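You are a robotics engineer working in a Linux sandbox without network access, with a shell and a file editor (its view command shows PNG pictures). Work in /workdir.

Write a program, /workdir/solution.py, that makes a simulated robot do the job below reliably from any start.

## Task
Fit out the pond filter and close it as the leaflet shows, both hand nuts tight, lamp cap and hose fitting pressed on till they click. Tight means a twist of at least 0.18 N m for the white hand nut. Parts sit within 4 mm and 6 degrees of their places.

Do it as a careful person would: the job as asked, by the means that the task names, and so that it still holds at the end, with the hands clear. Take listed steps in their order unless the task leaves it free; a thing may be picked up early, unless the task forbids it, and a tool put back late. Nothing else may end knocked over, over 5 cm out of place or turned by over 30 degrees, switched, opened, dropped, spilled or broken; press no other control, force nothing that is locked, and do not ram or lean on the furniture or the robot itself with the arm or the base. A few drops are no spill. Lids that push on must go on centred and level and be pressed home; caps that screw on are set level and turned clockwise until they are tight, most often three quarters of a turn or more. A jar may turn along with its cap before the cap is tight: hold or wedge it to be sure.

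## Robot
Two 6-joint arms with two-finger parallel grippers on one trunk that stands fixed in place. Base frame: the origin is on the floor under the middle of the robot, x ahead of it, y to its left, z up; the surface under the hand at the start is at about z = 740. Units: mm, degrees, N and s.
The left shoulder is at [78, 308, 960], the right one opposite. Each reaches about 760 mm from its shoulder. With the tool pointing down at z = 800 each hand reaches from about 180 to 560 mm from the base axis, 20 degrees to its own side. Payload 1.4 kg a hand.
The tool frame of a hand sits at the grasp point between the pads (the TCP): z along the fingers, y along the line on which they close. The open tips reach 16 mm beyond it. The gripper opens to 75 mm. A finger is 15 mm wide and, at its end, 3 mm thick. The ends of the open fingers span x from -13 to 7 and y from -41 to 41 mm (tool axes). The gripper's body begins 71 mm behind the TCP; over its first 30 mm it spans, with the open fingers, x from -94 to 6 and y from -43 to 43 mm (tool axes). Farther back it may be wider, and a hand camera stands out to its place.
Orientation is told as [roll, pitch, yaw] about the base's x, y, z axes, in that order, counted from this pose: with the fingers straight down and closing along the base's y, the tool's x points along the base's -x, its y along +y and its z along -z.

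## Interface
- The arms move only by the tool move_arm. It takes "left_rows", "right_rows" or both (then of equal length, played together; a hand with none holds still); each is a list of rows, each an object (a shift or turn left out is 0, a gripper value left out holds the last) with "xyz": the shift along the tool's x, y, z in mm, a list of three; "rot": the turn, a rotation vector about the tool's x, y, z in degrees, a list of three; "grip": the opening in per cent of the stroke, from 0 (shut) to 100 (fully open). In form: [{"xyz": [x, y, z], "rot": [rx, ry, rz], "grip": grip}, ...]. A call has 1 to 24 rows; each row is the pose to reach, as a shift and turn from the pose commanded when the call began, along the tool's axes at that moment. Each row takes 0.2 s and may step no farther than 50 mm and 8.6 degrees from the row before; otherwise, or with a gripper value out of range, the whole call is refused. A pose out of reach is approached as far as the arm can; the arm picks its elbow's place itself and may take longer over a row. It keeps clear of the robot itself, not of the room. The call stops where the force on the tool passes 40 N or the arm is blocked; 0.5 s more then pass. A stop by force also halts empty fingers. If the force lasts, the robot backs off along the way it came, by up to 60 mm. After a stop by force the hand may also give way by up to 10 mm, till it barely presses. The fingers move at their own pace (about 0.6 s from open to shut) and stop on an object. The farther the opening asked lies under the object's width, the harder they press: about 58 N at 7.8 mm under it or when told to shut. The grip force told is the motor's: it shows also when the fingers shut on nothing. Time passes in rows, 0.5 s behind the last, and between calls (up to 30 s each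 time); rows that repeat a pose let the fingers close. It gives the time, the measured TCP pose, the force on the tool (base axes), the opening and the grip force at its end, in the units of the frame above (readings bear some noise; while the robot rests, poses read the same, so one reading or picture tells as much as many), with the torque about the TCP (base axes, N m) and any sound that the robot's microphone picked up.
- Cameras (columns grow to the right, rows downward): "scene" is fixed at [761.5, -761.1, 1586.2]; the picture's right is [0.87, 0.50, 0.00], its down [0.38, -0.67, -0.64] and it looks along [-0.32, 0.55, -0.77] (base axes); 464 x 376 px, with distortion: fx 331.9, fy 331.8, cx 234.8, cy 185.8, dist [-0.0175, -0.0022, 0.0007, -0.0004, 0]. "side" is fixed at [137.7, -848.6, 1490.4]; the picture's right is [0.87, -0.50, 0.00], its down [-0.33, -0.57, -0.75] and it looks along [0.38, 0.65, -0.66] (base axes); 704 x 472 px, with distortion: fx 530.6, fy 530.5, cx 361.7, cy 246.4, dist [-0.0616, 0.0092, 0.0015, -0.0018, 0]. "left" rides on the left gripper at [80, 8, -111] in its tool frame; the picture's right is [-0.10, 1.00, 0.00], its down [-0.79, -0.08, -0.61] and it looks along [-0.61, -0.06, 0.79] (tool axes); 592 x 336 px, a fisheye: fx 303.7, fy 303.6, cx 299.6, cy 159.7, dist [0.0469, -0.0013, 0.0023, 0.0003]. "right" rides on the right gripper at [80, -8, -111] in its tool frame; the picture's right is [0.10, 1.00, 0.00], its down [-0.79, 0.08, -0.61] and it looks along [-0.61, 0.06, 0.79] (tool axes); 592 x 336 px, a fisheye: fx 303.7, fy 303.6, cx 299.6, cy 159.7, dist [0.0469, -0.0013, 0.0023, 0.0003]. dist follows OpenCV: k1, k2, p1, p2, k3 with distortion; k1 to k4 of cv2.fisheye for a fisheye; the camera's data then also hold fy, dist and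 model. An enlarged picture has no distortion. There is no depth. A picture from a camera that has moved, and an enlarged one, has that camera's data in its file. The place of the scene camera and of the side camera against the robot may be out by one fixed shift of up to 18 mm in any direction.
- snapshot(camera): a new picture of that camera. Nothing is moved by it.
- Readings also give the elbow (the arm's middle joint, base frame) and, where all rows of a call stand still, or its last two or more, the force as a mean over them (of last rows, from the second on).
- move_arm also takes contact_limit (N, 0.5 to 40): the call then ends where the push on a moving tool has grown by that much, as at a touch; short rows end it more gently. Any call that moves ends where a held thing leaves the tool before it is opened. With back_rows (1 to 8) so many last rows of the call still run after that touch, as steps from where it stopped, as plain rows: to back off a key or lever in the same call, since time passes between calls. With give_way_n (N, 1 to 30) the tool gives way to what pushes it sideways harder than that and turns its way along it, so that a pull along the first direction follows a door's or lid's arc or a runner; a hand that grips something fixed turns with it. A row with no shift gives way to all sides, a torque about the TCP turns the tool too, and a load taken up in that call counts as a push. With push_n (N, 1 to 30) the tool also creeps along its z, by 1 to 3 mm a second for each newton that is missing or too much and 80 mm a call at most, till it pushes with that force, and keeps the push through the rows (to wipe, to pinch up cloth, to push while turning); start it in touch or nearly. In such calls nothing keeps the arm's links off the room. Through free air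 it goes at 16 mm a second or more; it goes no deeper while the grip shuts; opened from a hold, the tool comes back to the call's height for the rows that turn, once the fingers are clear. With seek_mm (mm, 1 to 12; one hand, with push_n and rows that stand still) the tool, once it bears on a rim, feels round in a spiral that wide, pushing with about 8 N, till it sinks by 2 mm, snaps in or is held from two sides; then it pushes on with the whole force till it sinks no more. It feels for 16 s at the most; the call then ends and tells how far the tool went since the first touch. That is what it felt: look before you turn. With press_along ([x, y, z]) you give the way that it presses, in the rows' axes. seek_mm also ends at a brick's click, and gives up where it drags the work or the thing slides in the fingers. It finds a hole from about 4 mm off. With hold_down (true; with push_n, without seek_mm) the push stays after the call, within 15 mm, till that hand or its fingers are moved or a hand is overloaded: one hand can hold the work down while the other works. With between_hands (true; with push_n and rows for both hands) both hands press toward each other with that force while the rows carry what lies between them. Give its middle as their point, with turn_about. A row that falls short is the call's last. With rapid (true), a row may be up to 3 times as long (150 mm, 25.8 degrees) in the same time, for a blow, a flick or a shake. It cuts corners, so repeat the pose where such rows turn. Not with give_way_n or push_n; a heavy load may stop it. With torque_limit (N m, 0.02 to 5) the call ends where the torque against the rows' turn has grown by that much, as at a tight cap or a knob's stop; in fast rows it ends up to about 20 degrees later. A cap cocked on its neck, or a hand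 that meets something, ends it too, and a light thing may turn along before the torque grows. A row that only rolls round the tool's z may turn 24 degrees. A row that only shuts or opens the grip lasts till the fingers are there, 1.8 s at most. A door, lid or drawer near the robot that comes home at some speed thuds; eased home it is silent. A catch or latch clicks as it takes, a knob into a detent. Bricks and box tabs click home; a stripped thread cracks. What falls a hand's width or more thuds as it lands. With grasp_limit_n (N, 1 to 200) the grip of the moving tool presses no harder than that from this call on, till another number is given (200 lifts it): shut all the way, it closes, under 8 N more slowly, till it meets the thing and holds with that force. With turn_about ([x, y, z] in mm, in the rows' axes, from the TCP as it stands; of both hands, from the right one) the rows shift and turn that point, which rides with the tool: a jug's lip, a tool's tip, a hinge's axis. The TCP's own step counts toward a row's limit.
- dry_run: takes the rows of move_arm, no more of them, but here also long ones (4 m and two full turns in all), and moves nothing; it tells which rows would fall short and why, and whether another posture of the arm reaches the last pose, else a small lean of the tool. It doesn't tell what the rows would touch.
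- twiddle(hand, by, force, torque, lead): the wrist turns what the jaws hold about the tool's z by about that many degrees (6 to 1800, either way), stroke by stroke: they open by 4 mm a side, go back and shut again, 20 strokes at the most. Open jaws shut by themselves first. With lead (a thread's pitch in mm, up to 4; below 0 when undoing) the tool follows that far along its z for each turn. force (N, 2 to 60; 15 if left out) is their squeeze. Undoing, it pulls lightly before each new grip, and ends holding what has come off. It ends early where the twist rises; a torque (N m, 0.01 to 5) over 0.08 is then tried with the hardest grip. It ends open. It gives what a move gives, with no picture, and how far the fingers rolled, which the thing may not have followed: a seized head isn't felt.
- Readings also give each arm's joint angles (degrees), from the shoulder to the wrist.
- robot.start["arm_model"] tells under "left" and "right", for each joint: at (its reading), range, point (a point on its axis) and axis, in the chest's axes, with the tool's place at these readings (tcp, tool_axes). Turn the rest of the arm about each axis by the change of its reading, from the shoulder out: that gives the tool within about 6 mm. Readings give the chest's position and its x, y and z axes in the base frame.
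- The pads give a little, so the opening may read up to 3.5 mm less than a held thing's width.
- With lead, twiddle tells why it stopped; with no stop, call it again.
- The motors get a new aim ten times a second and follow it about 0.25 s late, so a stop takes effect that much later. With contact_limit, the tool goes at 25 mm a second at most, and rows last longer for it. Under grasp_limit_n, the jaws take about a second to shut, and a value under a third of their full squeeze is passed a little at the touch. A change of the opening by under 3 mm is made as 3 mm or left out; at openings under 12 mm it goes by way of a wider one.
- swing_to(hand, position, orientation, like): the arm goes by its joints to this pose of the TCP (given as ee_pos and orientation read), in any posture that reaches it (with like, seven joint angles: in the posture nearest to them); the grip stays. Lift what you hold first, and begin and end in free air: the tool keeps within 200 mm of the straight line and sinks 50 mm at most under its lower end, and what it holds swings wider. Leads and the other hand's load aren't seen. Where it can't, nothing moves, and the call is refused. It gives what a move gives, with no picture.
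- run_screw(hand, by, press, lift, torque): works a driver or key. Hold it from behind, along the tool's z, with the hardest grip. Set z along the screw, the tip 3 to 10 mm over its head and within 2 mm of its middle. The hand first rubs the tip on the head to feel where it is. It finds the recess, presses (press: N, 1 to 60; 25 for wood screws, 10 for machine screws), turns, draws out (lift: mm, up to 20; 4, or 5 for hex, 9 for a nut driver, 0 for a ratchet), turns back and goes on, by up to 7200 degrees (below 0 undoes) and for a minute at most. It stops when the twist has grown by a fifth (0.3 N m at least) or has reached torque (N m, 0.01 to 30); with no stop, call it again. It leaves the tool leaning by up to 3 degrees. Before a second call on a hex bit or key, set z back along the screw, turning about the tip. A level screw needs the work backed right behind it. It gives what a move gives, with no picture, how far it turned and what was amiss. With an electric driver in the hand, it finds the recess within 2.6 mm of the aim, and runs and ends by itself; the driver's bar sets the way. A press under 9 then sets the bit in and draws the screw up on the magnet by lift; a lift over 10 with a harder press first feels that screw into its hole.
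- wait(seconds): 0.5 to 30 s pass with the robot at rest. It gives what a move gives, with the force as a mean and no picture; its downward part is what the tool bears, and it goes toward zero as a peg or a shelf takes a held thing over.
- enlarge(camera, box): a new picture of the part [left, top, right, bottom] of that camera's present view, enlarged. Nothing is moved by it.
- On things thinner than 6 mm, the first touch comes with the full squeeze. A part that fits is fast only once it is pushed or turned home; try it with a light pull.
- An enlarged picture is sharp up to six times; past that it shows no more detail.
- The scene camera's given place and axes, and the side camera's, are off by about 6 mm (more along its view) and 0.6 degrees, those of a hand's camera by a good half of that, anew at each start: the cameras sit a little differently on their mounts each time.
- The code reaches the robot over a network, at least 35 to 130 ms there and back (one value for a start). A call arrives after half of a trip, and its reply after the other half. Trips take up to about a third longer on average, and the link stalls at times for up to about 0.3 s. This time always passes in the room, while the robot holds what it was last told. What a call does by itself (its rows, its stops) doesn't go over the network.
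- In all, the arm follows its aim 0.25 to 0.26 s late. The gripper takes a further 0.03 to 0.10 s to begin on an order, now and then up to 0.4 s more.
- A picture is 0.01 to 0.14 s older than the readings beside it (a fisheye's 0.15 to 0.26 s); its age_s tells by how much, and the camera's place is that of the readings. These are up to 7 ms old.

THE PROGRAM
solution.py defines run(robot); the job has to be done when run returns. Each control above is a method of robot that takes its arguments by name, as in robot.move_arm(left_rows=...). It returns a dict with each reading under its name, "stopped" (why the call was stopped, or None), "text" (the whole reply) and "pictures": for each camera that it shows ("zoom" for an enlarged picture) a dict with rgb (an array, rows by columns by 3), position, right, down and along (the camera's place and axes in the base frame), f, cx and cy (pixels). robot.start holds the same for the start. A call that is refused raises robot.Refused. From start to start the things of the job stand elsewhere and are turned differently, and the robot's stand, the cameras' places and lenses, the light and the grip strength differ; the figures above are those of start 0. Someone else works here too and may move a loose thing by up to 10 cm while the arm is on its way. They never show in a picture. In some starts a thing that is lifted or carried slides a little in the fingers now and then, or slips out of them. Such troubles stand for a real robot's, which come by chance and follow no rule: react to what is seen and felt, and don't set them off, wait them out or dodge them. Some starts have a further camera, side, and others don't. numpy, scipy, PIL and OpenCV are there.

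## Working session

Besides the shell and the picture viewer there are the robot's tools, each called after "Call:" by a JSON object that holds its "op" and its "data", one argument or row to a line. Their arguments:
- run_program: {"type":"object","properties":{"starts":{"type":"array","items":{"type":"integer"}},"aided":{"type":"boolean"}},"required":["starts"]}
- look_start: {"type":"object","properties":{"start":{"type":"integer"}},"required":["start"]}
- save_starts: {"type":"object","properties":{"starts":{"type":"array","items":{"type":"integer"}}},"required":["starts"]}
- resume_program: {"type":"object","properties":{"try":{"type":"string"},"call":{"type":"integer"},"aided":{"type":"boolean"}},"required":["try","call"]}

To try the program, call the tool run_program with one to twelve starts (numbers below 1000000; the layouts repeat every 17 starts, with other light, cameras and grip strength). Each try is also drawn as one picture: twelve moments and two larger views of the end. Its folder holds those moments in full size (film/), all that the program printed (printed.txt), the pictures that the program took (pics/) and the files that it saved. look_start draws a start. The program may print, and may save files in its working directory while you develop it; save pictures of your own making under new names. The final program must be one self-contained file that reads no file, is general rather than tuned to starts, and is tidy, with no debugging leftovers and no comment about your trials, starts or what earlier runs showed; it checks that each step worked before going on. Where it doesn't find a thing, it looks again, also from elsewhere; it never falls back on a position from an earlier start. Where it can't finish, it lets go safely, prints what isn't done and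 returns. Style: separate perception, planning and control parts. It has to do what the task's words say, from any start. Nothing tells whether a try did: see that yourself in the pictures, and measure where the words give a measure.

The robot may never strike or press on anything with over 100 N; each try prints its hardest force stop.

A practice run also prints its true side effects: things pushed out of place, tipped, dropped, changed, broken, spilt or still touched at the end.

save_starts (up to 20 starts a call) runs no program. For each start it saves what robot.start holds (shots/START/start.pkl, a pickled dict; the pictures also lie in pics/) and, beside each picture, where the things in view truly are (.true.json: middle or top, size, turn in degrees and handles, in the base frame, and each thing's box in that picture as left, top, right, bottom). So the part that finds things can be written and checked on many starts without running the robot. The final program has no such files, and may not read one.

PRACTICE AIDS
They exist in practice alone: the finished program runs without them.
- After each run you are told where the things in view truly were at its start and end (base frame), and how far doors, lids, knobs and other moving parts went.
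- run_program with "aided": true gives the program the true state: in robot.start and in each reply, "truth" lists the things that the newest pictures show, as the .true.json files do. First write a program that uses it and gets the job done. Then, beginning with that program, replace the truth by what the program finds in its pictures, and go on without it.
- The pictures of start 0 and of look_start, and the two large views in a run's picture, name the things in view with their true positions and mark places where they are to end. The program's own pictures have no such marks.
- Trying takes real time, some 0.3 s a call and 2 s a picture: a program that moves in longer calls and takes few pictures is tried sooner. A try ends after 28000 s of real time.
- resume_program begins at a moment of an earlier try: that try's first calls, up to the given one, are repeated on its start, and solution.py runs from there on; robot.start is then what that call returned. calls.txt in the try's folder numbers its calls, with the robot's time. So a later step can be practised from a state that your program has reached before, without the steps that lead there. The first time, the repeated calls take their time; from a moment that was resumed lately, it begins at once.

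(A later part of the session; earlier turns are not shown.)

```bash
cd /workdir && ls -la . src tools exp backups 2>/dev/null | head -100 && wc -l src/*.py && cat src/a_head.py src/a_kinematics.py src/b_solids.py
```

```text
.:
total 108
drwxr-xr-x 12 agent agent  4096 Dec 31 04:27 .
drwxr-xr-x 22 root  root   4096 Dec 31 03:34 ..
-rw-r--r--  1 agent agent    40 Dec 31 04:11 .gitignore
drwxr-xr-x  2 agent agent  4096 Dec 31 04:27 __pycache__
drwxr-xr-x  2 agent agent  4096 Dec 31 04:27 backups
drwxr-xr-x  2 agent agent  4096 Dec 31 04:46 exp
drwxr-xr-x  2 agent agent  4096 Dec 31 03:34 pics
drwxr-xr-x 24 agent agent  4096 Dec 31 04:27 runs
drwxr-xr-x 19 agent agent  4096 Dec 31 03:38 shots
-rw-r--r--  1 agent agent 51162 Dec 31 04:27 solution.py
drwxr-xr-x  2 agent agent  4096 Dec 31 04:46 src
drwxr-xr-x  3 agent agent  4096 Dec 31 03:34 start0
drwxr-xr-x  2 agent agent  4096 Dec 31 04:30 tools
drwxr-xr-x  2 agent agent  4096 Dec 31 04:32 view

backups:
total 8
drwxr-xr-x  2 agent agent 4096 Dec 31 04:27 .
drwxr-xr-x 12 agent agent 4096 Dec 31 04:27 ..

exp:
total 104
drwxr-xr-x  2 agent agent 4096 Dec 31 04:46 .
drwxr-xr-x 12 agent agent 4096 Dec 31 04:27 ..
-rw-r--r--  1 agent agent 3596 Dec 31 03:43 base.py
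-rw-r--r--  1 agent agent  731 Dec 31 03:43 e1.py
-rw-r--r--  1 agent agent 1469 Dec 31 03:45 e2.py
-rw-r--r--  1 agent agent 2253 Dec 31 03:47 e3.py
-rw-r--r--  1 agent agent 1296 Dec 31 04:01 e4.py
-rw-r--r--  1 agent agent 1269 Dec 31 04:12 e5.py
-rw-r--r--  1 agent agent 2031 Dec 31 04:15 e6.py
-rw-r--r--  1 agent agent 1321 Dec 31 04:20 e7.py
-rw-r--r--  1 agent agent 3032 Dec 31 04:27 e8.py
-rw-r--r--  1 agent agent 3787 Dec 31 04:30 shapes1.py
-rw-r--r--  1 agent agent 1603 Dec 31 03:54 t1.py
-rw-r--r--  1 agent agent 2031 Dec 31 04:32 t10.py
-rw-r--r--  1 agent agent 1765 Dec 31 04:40 t11.py
-rw-r--r--  1 agent agent  973 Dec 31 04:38 t12.py
-rw-r--r--  1 agent agent 1698 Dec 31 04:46 t13.py
-rw-r--r--  1 agent agent 2384 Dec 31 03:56 t2.py
-rw-r--r--  1 agent agent 2501 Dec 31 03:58 t2b.py
-rw-r--r--  1 agent agent  820 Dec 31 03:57 t3.py
-rw-r--r--  1 agent agent  918 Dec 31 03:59 t4.py
-rw-r--r--  1 agent agent 2739 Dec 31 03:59 t5.py
-rw-r--r--  1 agent agent 2285 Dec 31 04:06 t6.py
-rw-r--r--  1 agent agent  949 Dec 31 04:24 t7.py
-rw-r--r--  1 agent agent  864 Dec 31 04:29 t8.py
-rw-r--r--  1 agent agent 1557 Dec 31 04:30 t9.py

src:
total 108
drwxr-xr-x  2 agent agent  4096 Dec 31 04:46 .
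drwxr-xr-x 12 agent agent  4096 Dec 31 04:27 ..
-rw-r--r--  1 agent agent  2902 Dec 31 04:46 a_head.py
-rw-r--r--  1 agent agent  4610 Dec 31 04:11 a_kinematics.py
-rw-r--r--  1 agent agent  6757 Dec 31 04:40 b_solids.py
-rw-r--r--  1 agent agent  3367 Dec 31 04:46 c_robot.py
-rw-r--r--  1 agent agent  7097 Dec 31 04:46 c_things.py
-rw-r--r--  1 agent agent 15645 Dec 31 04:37 d_vision.py
-rw-r--r--  1 agent agent  5597 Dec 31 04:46 e_filter.py
-rw-r--r--  1 agent agent  4981 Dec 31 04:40 f_map.py
-rw-r--r--  1 agent agent 11309 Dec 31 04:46 g_search.py
-rw-r--r--  1 agent agent 14248 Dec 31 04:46 h_plan.py
-rw-r--r--  1 agent agent  4425 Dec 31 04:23 i_arm.py

tools:
total 56
drwxr-xr-x  2 agent agent 4096 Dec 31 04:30 .
drwxr-xr-x 12 agent agent 4096 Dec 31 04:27 ..
-rw-r--r--  1 agent agent 1597 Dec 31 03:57 avg.py
-rwxr-xr-x  1 agent agent   92 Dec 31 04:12 build.sh
-rw-r--r--  1 agent agent 3775 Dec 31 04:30 bundle.py
-rw-r--r--  1 agent agent 1702 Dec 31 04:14 calls.py
-rw-r--r--  1 agent agent 2426 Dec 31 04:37 dev.py
-rw-r--r--  1 agent agent 4648 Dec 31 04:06 geo.py
-rw-r--r--  1 agent agent  826 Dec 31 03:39 mont.py
-rw-r--r--  1 agent agent  515 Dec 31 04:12 rec.py
-rw-r--r--  1 agent agent 2147 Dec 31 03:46 rect.py
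-rw-r--r--  1 agent agent  330 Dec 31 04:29 show.py
-rw-r--r--  1 agent agent  339 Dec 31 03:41 truth.py
  101 src/a_head.py
   88 src/a_kinematics.py
  148 src/b_solids.py
   58 src/c_robot.py
  148 src/c_things.py
  283 src/d_vision.py
  139 src/e_filter.py
  104 src/f_map.py
  203 src/g_search.py
  272 src/h_plan.py
   85 src/i_arm.py
 1629 total
"""Fits out the pond filter and closes it as its leaflet shows.

The file has four parts: the shapes of the things, perception (model fitting in pictures and a
filter that keeps the map and the arms' calibration), planning (grasps and free paths) and
control (the arms, and the steps of the job). Lengths are in mm, angles in radians.
"""
import collections
import copy
import functools
import itertools

import cv2
import numpy as np
from scipy.sparse.csgraph import dijkstra
from scipy.spatial import ConvexHull
from scipy.spatial.transform import Rotation

# ======================================================================================
# Geometry
# ======================================================================================

DEG = np.pi / 180
X, Y, Z = np.eye(3)
FINGERS_DOWN = np.diag([-1.0, 1.0, -1.0])


def rotation(vector):
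    return cv2.Rodrigues(np.array(vector, float))[0]


def rotation_vector(matrix):
    return Rotation.from_matrix(matrix).as_rotvec()


def pose(place=(0, 0, 0), turn=None):
    result = np.eye(4)
    result[:3, 3] = place
    if turn is not None:
        result[:3, :3] = turn
    return result


def upright(place, yaw=0.0):
    return pose(place, rotation(Z * yaw))


def inverse(frame):
    return pose(-frame[:3, :3].T @ frame[:3, 3], frame[:3, :3].T)


def apply(frame, points):
    return np.asarray(points) @ frame[:3, :3].T + frame[:3, 3]


def shifted(frame, shift):
    return pose(frame[:3, 3] + shift, frame[:3, :3])


def nudged(frame, step):
    """The frame, shifted and turned by a six-vector along its own axes."""
    return frame @ pose(step[:3], rotation(step[3:]))


def step_between(start, end):
    relative = inverse(start) @ end
    return np.r_[relative[:3, 3], rotation_vector(relative[:3, :3])]


def blend(start, end, share):
    turn = rotation_vector(start[:3, :3].T @ end[:3, :3])
    return pose(start[:3, 3] + share * (end[:3, 3] - start[:3, 3]), start[:3, :3] @ rotation(share * turn))


def adjoint(frame):
    """Maps a small step along the frame's axes to the same step along its parent's axes."""
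    result = np.kron(np.eye(2), frame[:3, :3])
    result[:3, 3:] = np.cross(frame[:3, 3], frame[:3, :3].T).T
    return result


def unit(vectors):
    return vectors / np.maximum(np.linalg.norm(vectors, axis=-1, keepdims=True), 1e-9)


def yaw_of(frame):
    return np.arctan2(frame[1, 0], frame[0, 0])


def angle_between(a, b):
    return np.arccos(np.clip(unit(a) @ unit(b), -1, 1))


def tool_pose(place, yaw, tilt=0.0):
    """A hand that heads along yaw, its fingers tilted from straight down toward that heading."""
    return pose(place, rotation(Z * yaw) @ rotation(-Y * tilt) @ FINGERS_DOWN)


def spread(lengths, angles):
    """Covariance of a step, from standard deviations in mm and in degrees."""
    return np.diag(np.r_[np.broadcast_to(lengths, 3), np.broadcast_to(angles, 3) * DEG] ** 2)


def turns(axis, angles):
    """Rotation matrices about one axis, for an array of angles."""
    cross = np.cross(np.eye(3), axis)
    angles = np.asarray(angles)[..., None, None]
    return np.eye(3) + np.sin(angles) * cross + (1 - np.cos(angles)) * (cross @ cross)


def wrapped(angles):
    return (angles + np.pi) % (2 * np.pi) - np.pi


class Chain:
    """An arm's kinematics. Its angles count from the posture with the upper arm up and the hand ahead."""

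    ZERO = np.array([0, 0, 90, 0, 90, 0]) * DEG
    AXES = np.array([Z, Y, Y, Y, Z, X])
    TOOL = np.column_stack([-Z, Y, X])
    LEAST_BEND = 14 * DEG

    def __init__(self, model, chest):
        ranges = np.array(model["range"]) * DEG
        self.used = np.flatnonzero(ranges[:, 1] > ranges[:, 0])
        motion, points, axes = np.eye(4), [], []
        for joint, zero in zip(self.used, self.ZERO):
            point, axis = np.add(model["point"][joint], chest), unit(np.array(model["axis"][joint]))
            points.append(apply(motion, point))
            axes.append(motion[:3, :3] @ axis)
            motion = motion @ pose(point, rotation(axis * (zero - model["at"][joint] * DEG))) @ pose(-point)
        self.signs = np.sign((axes * self.AXES).sum(1))
        self.base = np.r_[points[0][:2], points[1][2]]
        wrist = (points[4][0], 0, points[5][2])
        path = [self.base, *points[1:4], wrist, wrist, apply(motion, np.add(model["tcp"], chest))]
        self.links = np.diff(path, axis=0) * [1, 0, 1]
        self.upper, self.fore = (complex(link[0], link[2]) for link in self.links[1:3])
        self.limits = np.sort((ranges[self.used] - self.ZERO[:, None]) * self.signs[:, None], axis=1)
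        self.limits[2, 0] = self.LEAST_BEND - np.angle(self.upper / self.fore)

    def frames(self, angles):
        """The frames of the six joints and of the tool, for one posture or for many."""
        angles = np.asarray(angles)
        result = np.zeros(angles.shape[:-1] + (7, 4, 4))
        result[..., 3, 3] = 1
        turn, place = np.eye(3), self.base
        for joint in range(6):
            turn = turn @ turns(self.AXES[joint], angles[..., joint])
            result[..., joint, :3, :3], result[..., joint, :3, 3] = turn, place
            place = place + turn @ self.links[joint]
        result[..., 6, :3, :3], result[..., 6, :3, 3] = turn @ self.TOOL, place
        return result

    def tool(self, angles):
        return self.frames(angles)[..., 6, :, :]

    def jacobian(self, angles):
        """The tool's step along its own axes for each joint's turn."""
        frames = self.frames(angles)
        axes = np.einsum("jab,jb->ja", frames[:6, :3, :3], self.AXES)
        shifts = np.cross(axes, frames[6, :3, 3] - frames[:6, :3, 3])
        return np.vstack([(shifts @ frames[6, :3, :3]).T, (axes @ frames[6, :3, :3]).T])

    def solve(self, tools):
        """The posture, elbow up, for one tool pose or for many. Check it with room()."""
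        hand = tools[..., :3, :3] @ self.TOOL.T
        wrist = tools[..., :3, 3] - hand @ self.links[5] - self.base
        heading = np.arctan2(wrist[..., 1], wrist[..., 0])
        hand = turns(Z, -heading) @ hand
        pitch = np.arctan2(-hand[..., 2, 0], hand[..., 0, 0])
        reach = (np.hypot(wrist[..., 0], wrist[..., 1]) - self.links[0, 0] + 1j * wrist[..., 2]
                 - self.links[3, 0] * np.exp(-1j * pitch))
        cosine = (abs(reach) ** 2 - abs(self.upper) ** 2 - abs(self.fore) ** 2) / (2 * abs(self.upper * self.fore))
        elbow = np.arccos(np.clip(cosine, -1, 1)) - np.angle(self.upper / self.fore)
        shoulder = np.angle((self.upper + self.fore * np.exp(-1j * elbow)) / reach)
        return np.stack([heading, shoulder, elbow, wrapped(pitch - shoulder - elbow),
                         np.arcsin(np.clip(hand[..., 1, 0], -1, 1)), np.arctan2(-hand[..., 1, 2], hand[..., 1, 1])], -1)

    def room(self, angles):
        """The angle by which the posture keeps clear of the joints' limits."""
        return np.minimum(angles - self.limits[:, 0], self.limits[:, 1] - angles).min(-1)

    def read(self, joint_readings, tool):
        """The posture that agrees best with the rounded readings of the joints and of the tool."""
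        angles = (np.array(joint_readings)[self.used] * DEG - self.ZERO) * self.signs
        weights = 1 / np.r_[[0.08] * 3, [0.06 * DEG] * 3]
        rows = np.vstack([self.jacobian(angles) * weights[:, None], np.eye(6) / (0.05 * DEG)])
        misses = np.r_[step_between(self.tool(angles), tool) * weights, np.zeros(6)]
        return angles + np.linalg.lstsq(rows, misses, rcond=None)[0]


# ======================================================================================
# Shapes
# ======================================================================================

EDGE_SPACING = 1.5


class Solid:
    """A convex piece of one material, with points along those edges that a camera may see."""

    frame = np.eye(4)

    def __init__(self, corners, material, lines=(), sharp=True):
        self.corners = np.array(corners, float)
        self.material = material
        self.sharp = sharp
        hull = ConvexHull(self.corners)
        planes, self.volume = np.unique(hull.equations.round(6), axis=0), hull.volume
        self.normals, self.offsets = planes[:, :3], -planes[:, 3]
        self.centre = (self.corners.min(0) + self.corners.max(0)) / 2
        self.radius = np.linalg.norm(self.corners - self.centre, axis=1).max()
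        self.lines = [self.along(*line) for line in lines]

    @staticmethod
    def along(start, end):
        count = max(2, int(np.linalg.norm(end - start) / EDGE_SPACING))
        shares = (np.arange(count)[:, None] + 0.5) / count
        return np.c_[start + shares * (end - start), np.tile((end - start) / count, (count, 1))]

    def moved(self, frame):
        other, turn = copy.copy(self), frame[:3, :3].T
        other.corners, other.centre = apply(frame, self.corners), apply(frame, self.centre)
        other.normals, other.frame = self.normals @ turn, frame @ self.frame
        other.offsets = self.offsets + other.normals @ frame[:3, 3]
        other.lines = [np.c_[apply(frame, line[:, :3]), line[:, 3:] @ turn] for line in self.lines]
        return other

    def edges(self, eye):
        """Rows of a point and the way to the next point."""
        return self.lines

    def distance(self, points):
        return (points @ self.normals.T - self.offsets).max(-1)


class Box(Solid):
    def __init__(self, xs, ys, zs, material, frame=np.eye(4), sharp=True):
        self.low, self.high = np.sort(np.array([xs, ys, zs], float)).T
        self.frame = frame
        corners = np.array(list(itertools.product(xs, ys, zs)), float)
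        pairs = [apply(frame, pair) for pair in itertools.combinations(corners, 2) if (pair[0] != pair[1]).sum() == 1]
        super().__init__(apply(frame, corners), material, pairs, sharp)

    def distance(self, points):
        points = apply(inverse(self.frame), points)
        beyond = np.maximum(self.low - points, points - self.high)
        return np.linalg.norm(np.maximum(beyond, 0), axis=-1) + np.minimum(beyond.max(-1), 0)


class Round(Solid):
    """A cylinder or a cone's frustum about the z of its frame."""

    def __init__(self, radii, zs, material, frame=np.eye(4), sharp=True):
        self.radii, self.zs, self.frame = np.broadcast_to(radii, 2).astype(float), zs, frame
        super().__init__(np.vstack([self.circle(r, z, 24)[:, :3] for r, z in zip(self.radii, zs)]), material,
                         sharp=sharp)
        self.lines = [self.circle(r, z, max(16, int(2 * np.pi * r / EDGE_SPACING))) for r, z in zip(self.radii, zs)]

    def circle(self, radius, z, count):
        angles = np.arange(count) * 2 * np.pi / count
        out = np.c_[np.cos(angles), np.sin(angles), np.zeros(count)] * radius
        return np.c_[apply(self.frame, out + Z * z), np.cross(Z, out) @ self.frame[:3, :3].T * 2 * np.pi / count]

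    def edges(self, eye):
        eye = apply(inverse(self.frame), eye)
        radius_at_eye = self.radii[0] + np.diff(self.radii)[0] * (eye[2] - self.zs[0]) / np.diff(self.zs)[0]
        cosine = radius_at_eye / max(np.hypot(*eye[:2]), 1e-6)
        outline = []
        for side in (-1, 1) if abs(cosine) < 1 else ():
            angle = np.arctan2(eye[1], eye[0]) + side * np.arccos(cosine)
            ends = [(r * np.cos(angle), r * np.sin(angle), z) for r, z in zip(self.radii, self.zs)]
            outline.append(self.along(*apply(self.frame, ends)))
        return self.lines + outline

    def distance(self, points):
        local = apply(inverse(self.frame), points)
        out = np.hypot(local[..., 0], local[..., 1]) - self.radii.max()
        up = np.maximum(self.zs[0] - local[..., 2], local[..., 2] - self.zs[1])
        return np.hypot(np.maximum(out, 0), np.maximum(up, 0)) + np.minimum(np.maximum(out, up), 0)


class Shape:
    """Solids that move as one. Marks are seen, like print or the mouth of a hole, but not felt."""

    def __init__(self, solids, marks=()):
        self.solids, self.marks = list(solids), list(marks)
        self.seen = self.solids + self.marks
        self.corners = np.vstack([solid.corners for solid in self.solids])
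        self.low, self.high = self.corners.min(0), self.corners.max(0)
        self.centre = (self.low + self.high) / 2
        self.radius = np.linalg.norm(self.corners - self.centre, axis=1).max()

    def edges(self, eye):
        return np.vstack([line for solid in self.seen if solid.sharp for line in solid.edges(eye)])

    def distance(self, points):
        return np.min([solid.distance(points) for solid in self.solids], axis=0)

    def joined(self, other, frame):
        return Shape(self.solids + [solid.moved(frame) for solid in other.solids],
                     self.marks + [mark.moved(frame) for mark in other.marks])

    def cloud(self):
        """Points spread over its surface."""
        axes = [np.linspace(low, high, int((high - low) / 16) + 2) for low, high in zip(self.low, self.high)]
        points = np.stack(np.meshgrid(*axes), -1).reshape(-1, 3)
        corners = np.vstack([solid.corners[::3 if len(solid.corners) > 8 else 1] for solid in self.solids])
        return np.vstack([points[abs(self.distance(points)) < 2], corners])

    def weight_centre(self):
        return np.average([solid.centre for solid in self.solids], axis=0, weights=[s.volume for s in self.solids])

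    def rests(self):
        """The poses, standing first, in which it can lie on a top when it is tipped about its y."""
        profile, centre = self.corners[:, ::2], self.weight_centre[::2]
        hull, result = ConvexHull(profile), [np.eye(4)]
        for ends, (x, z, offset) in sorted(zip(hull.simplices, hull.equations), key=lambda side: side[1][1]):
            along = (profile[ends] - centre) @ [z, -x]
            if x > -1e-6 and z > -0.5 and min(along.max(), -along.min()) > max(2, -0.1 * (centre @ [x, z] + offset)):
                result.append(pose(-offset * Z, rotation(Y * np.arctan2(x, -z))))
        return result


def at(x, y=0.0):
    return pose((x, y, 0))


def both(half):
    return -half, half


def mouth(radius, z, frame=np.eye(4)):
    return Round(radius, (z - 0.05, z + 0.05), "any", frame)
```

```bash
cd /workdir && cat src/c_robot.py src/c_things.py
```

```text
# The finger's profile in the tool's axes: z, thickness, and x of its slanted edge.
FINGER = ((16, 2, -5), (13, 2.5, -8), (0, 4.5, -19), (-16, 8.2, -34), (-34, 16, -46), (-50, 22.7, -75), (-62, 24, -94))
FINGER_BACK = 7.0
STROKE = 75.0


@functools.lru_cache(maxsize=64)
def hand_shape(opening):
    solids = [Box((-94, 9), both(42), (-95, -62), "hand", sharp=False),
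              Round(29, (-200, -95), "hand", at(-44), sharp=False),
              Box((-15, 68), both(9), (-128, -118), "hand", sharp=False),
              Box((68, 102), both(22), (-138, -100), "hand", sharp=False)]
    for side in (-1, 1):
        rings = []
        for z, thickness, front in FINGER:
            back, inner = min(FINGER_BACK, 21.6 - z), side * (opening / 2 + 0.1)
            rings.append(np.array([(back, inner, z), (back, inner + side * thickness, z),
                                   (front, inner + side * thickness, z), (front, inner + side * 1.2 * (z < 0), z)]))
        for lower, upper in zip(rings, rings[1:]):
            lines = [(lower[1], upper[1]), (lower[3], upper[3])] if upper[0, 2] > -60 else []
            tip = [(lower[0], lower[1]), (lower[0], lower[3])] if lower is rings[0] else []
            solids.append(Solid(np.vstack([lower, upper]), "hand", lines + tip))
        solids.append(Box((-94, 9), (side * opening / 2, side * (opening / 2 + 25)), (-74, -60), "hand", sharp=False))
    return Shape(solids)


@functools.lru_cache(maxsize=64)
def hand_balls(opening):
    """Rows of a centre and a radius, in the tool's axes, that together fill the hand."""
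    balls = [(x, y, -80, 16) for x in (-80, -56, -32, -6) for y in (-28, 0, 28)]
    balls += [(-44, 0, z, 31) for z in (-108, -135)] + [(-80, 0, -102, 18)]
    balls += [(87, y, -120, 17) for y in both(7)] + [(x, 0, -122, 11) for x in (0, 20, 40, 60)]
    levels, thicknesses, fronts = np.array(FINGER[::-1], float).T
    for z, count in ((14.5, 3), (9, 4), (2, 5), (-6, 5), (-16, 5), (-27, 4), (-40, 4), (-59, 5)):
        radius = np.interp(z, levels, thicknesses) / 2 + 0.3
        for x in np.linspace(np.interp(z, levels, fronts) + radius, FINGER_BACK - radius + 0.5, count):
            balls += [(x, y, z, radius) for y in both(opening / 2 + radius)]
    return np.array(balls, float)


def rod(start, end, radius, material):
    way = np.subtract(end, start)
    across = unit(np.cross(way, Y))
    frame = pose(start, np.column_stack([across, np.cross(unit(way), across), unit(way)]))
    return Round(radius, (0, np.linalg.norm(way)), material, frame, sharp=False)


# By the number of the joint that carries them: the arm's links as seen, and balls that fill them.
LINK_SHAPES = {1: Shape([rod((0, 0, -30), (0, 0, 300), 38, "any")]),
               2: Shape([rod((-20, 0, 55), (275, 0, 60), 36, "any")]),
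               3: Shape([rod((-10, 0, 0), (60, 0, 0), 34, "hand"), rod((74, 0, -30), (74, 0, 98), 34, "hand")])}
LINK_BALLS = {1: np.array([(0, 0, z, 48) for z in (140, 200, 264)], float),
              2: np.array([(x, 0, 60, 42) for x in (20, 65, 110, 155, 200, 245)], float),
              3: np.array([(74, 0, 0, 42), (74, 0, 68, 45)], float)}
TRUNK = Shape([Box((-100, 162), both(420), (793, 857), "hand", sharp=False),
               Round(45, (857, 1700), "hand", sharp=False)]
              + [Round(55, (857, 965), "hand", at(60, y), sharp=False) for y in both(300)])

TABLE_Z, TABLE_SIZE = 740.0, np.array([712.0, 1218.0])
FLOOR, RIM, LID_TOP, STUD_TOP = 9.0, 108.0, 113.0, 128.0
STUD_X, INLET_X, OUTLET_X, ROW_Y = 142.0, -95.0, 84.0, 45.0
DIVIDER_XS = (-64.0, 41.0)
PAD_XS = (-44.5, -11.5, 21.5)
ALONG_X = rotation(Y * 90 * DEG)


def tank_shape():
    solids = [Box(both(125), both(75), (5, FLOOR), "tank"),
              Round(13.4, (125, 151), "black", pose((0, 0, 31), ALONG_X))]
    marks = [Box(both(75), (-75.1, -75), (32, 63), "label"), Round(10.4, (FLOOR, 21), "grey", at(OUTLET_X))]
    marks += [Round(4.1, (FLOOR, 36), "grey", at(INLET_X, y)) for y in (-ROW_Y, 0, ROW_Y)]
    for side in (-1, 1):
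        solids += [Box(both(125), (70 * side, 75 * side), (5, 102.4), "tank"),
                   Box((120 * side, 125 * side), both(75), (5, 102.4), "tank"),
                   Box(both(120), (70 * side, 79.3 * side), (102.4, RIM), "tank"),
                   Box((120 * side, 156 * side), both(79.3), (102.4, RIM), "tank"),
                   Round(3.85, (RIM, STUD_TOP), "steel", at(STUD_X * side))]
        marks += [Box((x + gap - 1.5, x + gap + 1.5), (64 * side, 70 * side), (FLOOR, 97), "tank", sharp=False)
                  for x in DIVIDER_XS for gap in both(4)]
        marks += [Box((x - 2.5, x + 2.5), (64 * side, 70 * side), (FLOOR, 81), "tank", sharp=False) for x in (-28, 5)]
        marks += [Round(24, (FLOOR, 20), "tank", at(OUTLET_X, ROW_Y * side), sharp=False)]
    return Shape(solids, marks)


def lid_shape():
    return Shape([Box(both(156), both(79), (0, 5), "lid"),
                  Box(both(45), both(7.3), (5, 28.5), "lid"),
                  Round(15, (5, 12.2), "yellow", at(INLET_X)),
                  Round(16, (5, 16), "purple", at(OUTLET_X))],
                 [mouth(10.5, 12.2, at(INLET_X)), mouth(12.5, 16, at(OUTLET_X))]
                 + [mouth(5, 5, at(x)) for x in both(STUD_X)])


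def divider_shape(colour, slits):
    return Shape([Box(both(2), both(68.8), (0, 87.8), colour)],
                 [Box(both(2.1), both(52), slits, "any", sharp=False)])


def pad_shape(colour):
    return Shape([Box(both(12.7), both(68), (0, 3.5), "dark"),
                  Box(both(12.8), both(67.8), (3.5, 68.4), colour),
                  Box(both(4.8), both(68.2), (68.4, 72), "dark"),
                  Box(both(4.7), both(19.6), (72, 93), colour + " tab")])


def brush_shape():
    return Shape([Round(18.6, (0, 66), "black"), Round(13, (66, 69.3), "dark", sharp=False),
                  Round(7.55, (69.3, 90.7), "white")])


def cartridge_shape(colour):
    return Shape([Round(21, (0, 8.3), colour), Round(20.7, (8.3, 62), "any", sharp=False),
                  Round(21, (62, 67), colour), Round(8, (67, 90.6), colour)])


def standpipe_shape():
    return Shape([Round(14.9, (0, 87.3), "pipe")], [mouth(10.8, 87.3)])


def lamp_shape():
    return Shape([Round(7, (0, 81.6), "glass"), Round(12, (81.6, 105), "white")])


def nut_shape():
    return Shape([Round(8.4, (0, 6.6), "any"), Round(14.5, (6.6, 18.1), "white")], [mouth(3.4, 18.1)])


def cap_shape():
    return Shape([Round(19.9, (0, 30), "purple"), Round((19.9, 17.9), (30, 32), "purple")])


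def fitting_shape():
    return Shape([Round(9.8, (0, 12), "yellow"), Round(16.7, (12, 18), "yellow"), Round(10.7, (18, 47.8), "yellow")],
                 [mouth(6.9, 0), mouth(6.9, 47.8)])


def rack_shape():
    rails = [Box((x + 2.7 * side, x + 10 * side), both(49.8), (7.7, 29.7), "rack") for x in both(22) for side in (-1, 1)]
    return Shape([Box(both(36), (-128, 72), (0, 7.7), "rack"), Round(12.8, (7.7, 33.4), "rack", at(0, -110))] + rails)


def leaflet_shape():
    board = pose((0, 0, 3), rotation(Y * 30 * DEG))
    return Shape([Box((0, 188), both(208.5), (0, 3), "label"), Box((0, 3), both(208.5), (0, 301), "label", board)],
                 [Box((-0.1, 0), both(199), (10, 268), "any", board, sharp=False)])


def table_shape():
    """The table, with its origin on the middle of its top, its two posts and the fence to its left."""
    posts = [Box((295, 356), (545 * side, 609 * side), (0, 1200), "any", sharp=False) for side in (-1, 1)]
    fence = Box((-900, 900), (680, 720), (-700, 1200), "any", sharp=False)
    return Shape([Box(*map(both, TABLE_SIZE / 2), (-30, 0), "wood"), fence] + posts)


BARE_TABLE = Shape([Box((190, 800), both(500), (TABLE_Z - 30, TABLE_Z), "wood", sharp=False)])


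# Where the fingers may close on a part: a point, the heading of the hand, the width and a cost.
Hold = collections.namedtuple("Hold", "point yaw width cost")


class Part:
    """A kind of thing. Its symmetry is the number of turns about its z that leave it the same (0: any)."""

    def __init__(self, shape, symmetry=1, holds=(), squeeze=40, yaws=None):
        self.shape, self.symmetry, self.holds, self.squeeze, self.yaws = shape, symmetry, holds, squeeze, yaws
        self.twins = np.array([upright((0, 0, 0), yaw) for yaw in np.arange(0, 360, 360 / (symmetry or 24)) * DEG])

    def has_heading(self, frame):
        return self.symmetry > 0 or abs(frame[2, 2]) < 0.9

    def distinct_yaws(self, rest, step=10):
        if self.yaws is not None or not self.has_heading(rest):
            return np.zeros(1) if self.yaws is None else self.yaws
        return np.arange(0, 360 / (self.symmetry if abs(rest[2, 2]) > 0.9 else 1), step) * DEG


def on_axis(*rows):
    return [Hold((0, 0, z), 0, width, cost) for z, width, cost in rows]


def job_parts():
    """The things of the job, in the order in which they are best searched for."""
    across = 90 * DEG
    tab = [Hold((0, 0, 85), across, 10, 0), Hold((0, 0, 85), 0, 40, 0.5)]
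    edge = [Hold((0, y, 78), across, 4, abs(y) / 25) for y in (-30, 0, 30)]
    handle = [Hold((x, 0, 19), yaw, 15, abs(x) / 12) for x in (-18, 0, 18) for yaw in (0, np.pi)]
    cage = on_axis((82, 16, 0), (52, 42, 1.5))
    brush = Part(brush_shape(), 0, on_axis((83, 15, 0)))
    nut = Part(nut_shape(), 0, on_axis((14.5, 29, 0)))
    return {"table": Part(table_shape()), "tank": Part(tank_shape()), "lid": Part(lid_shape(), 1, handle, 58),
            "leaflet": Part(leaflet_shape(), yaws=np.arange(-25, 26, 5) * DEG),
            **{colour + " pad": Part(pad_shape(colour), 2, tab) for colour in ("blue", "red", "green")},
            **{colour + " cartridge": Part(cartridge_shape(colour), 0, cage) for colour in ("orange", "purple")},
            "rack": Part(rack_shape()), "yellow divider": Part(divider_shape("yellow", (6, 42)), 2, edge),
            "white divider": Part(divider_shape("white", (44, 80)), 2, edge),
            "lamp": Part(lamp_shape(), 0, on_axis((99, 24, 0))),
            "brush 1": brush, "brush 2": brush, "brush 3": brush,
            "standpipe": Part(standpipe_shape(), 0, on_axis((78, 30, 0), (55, 30, 1), (33, 30, 1), (10, 30, 1))),
            "lamp cap": Part(cap_shape(), 0, on_axis((20, 40, 0), (13, 40, 0.5))),
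            "hose fitting": Part(fitting_shape(), 0, on_axis((33, 22, 0), (15, 34, 1), (4, 20, 1))),
            "nut 1": nut, "nut 2": nut}


IN_RACK = {"yellow divider": (-22, 0, 7.7), "white divider": (22, 0, 7.7), "lamp": (0, -110, 7.7)}
```

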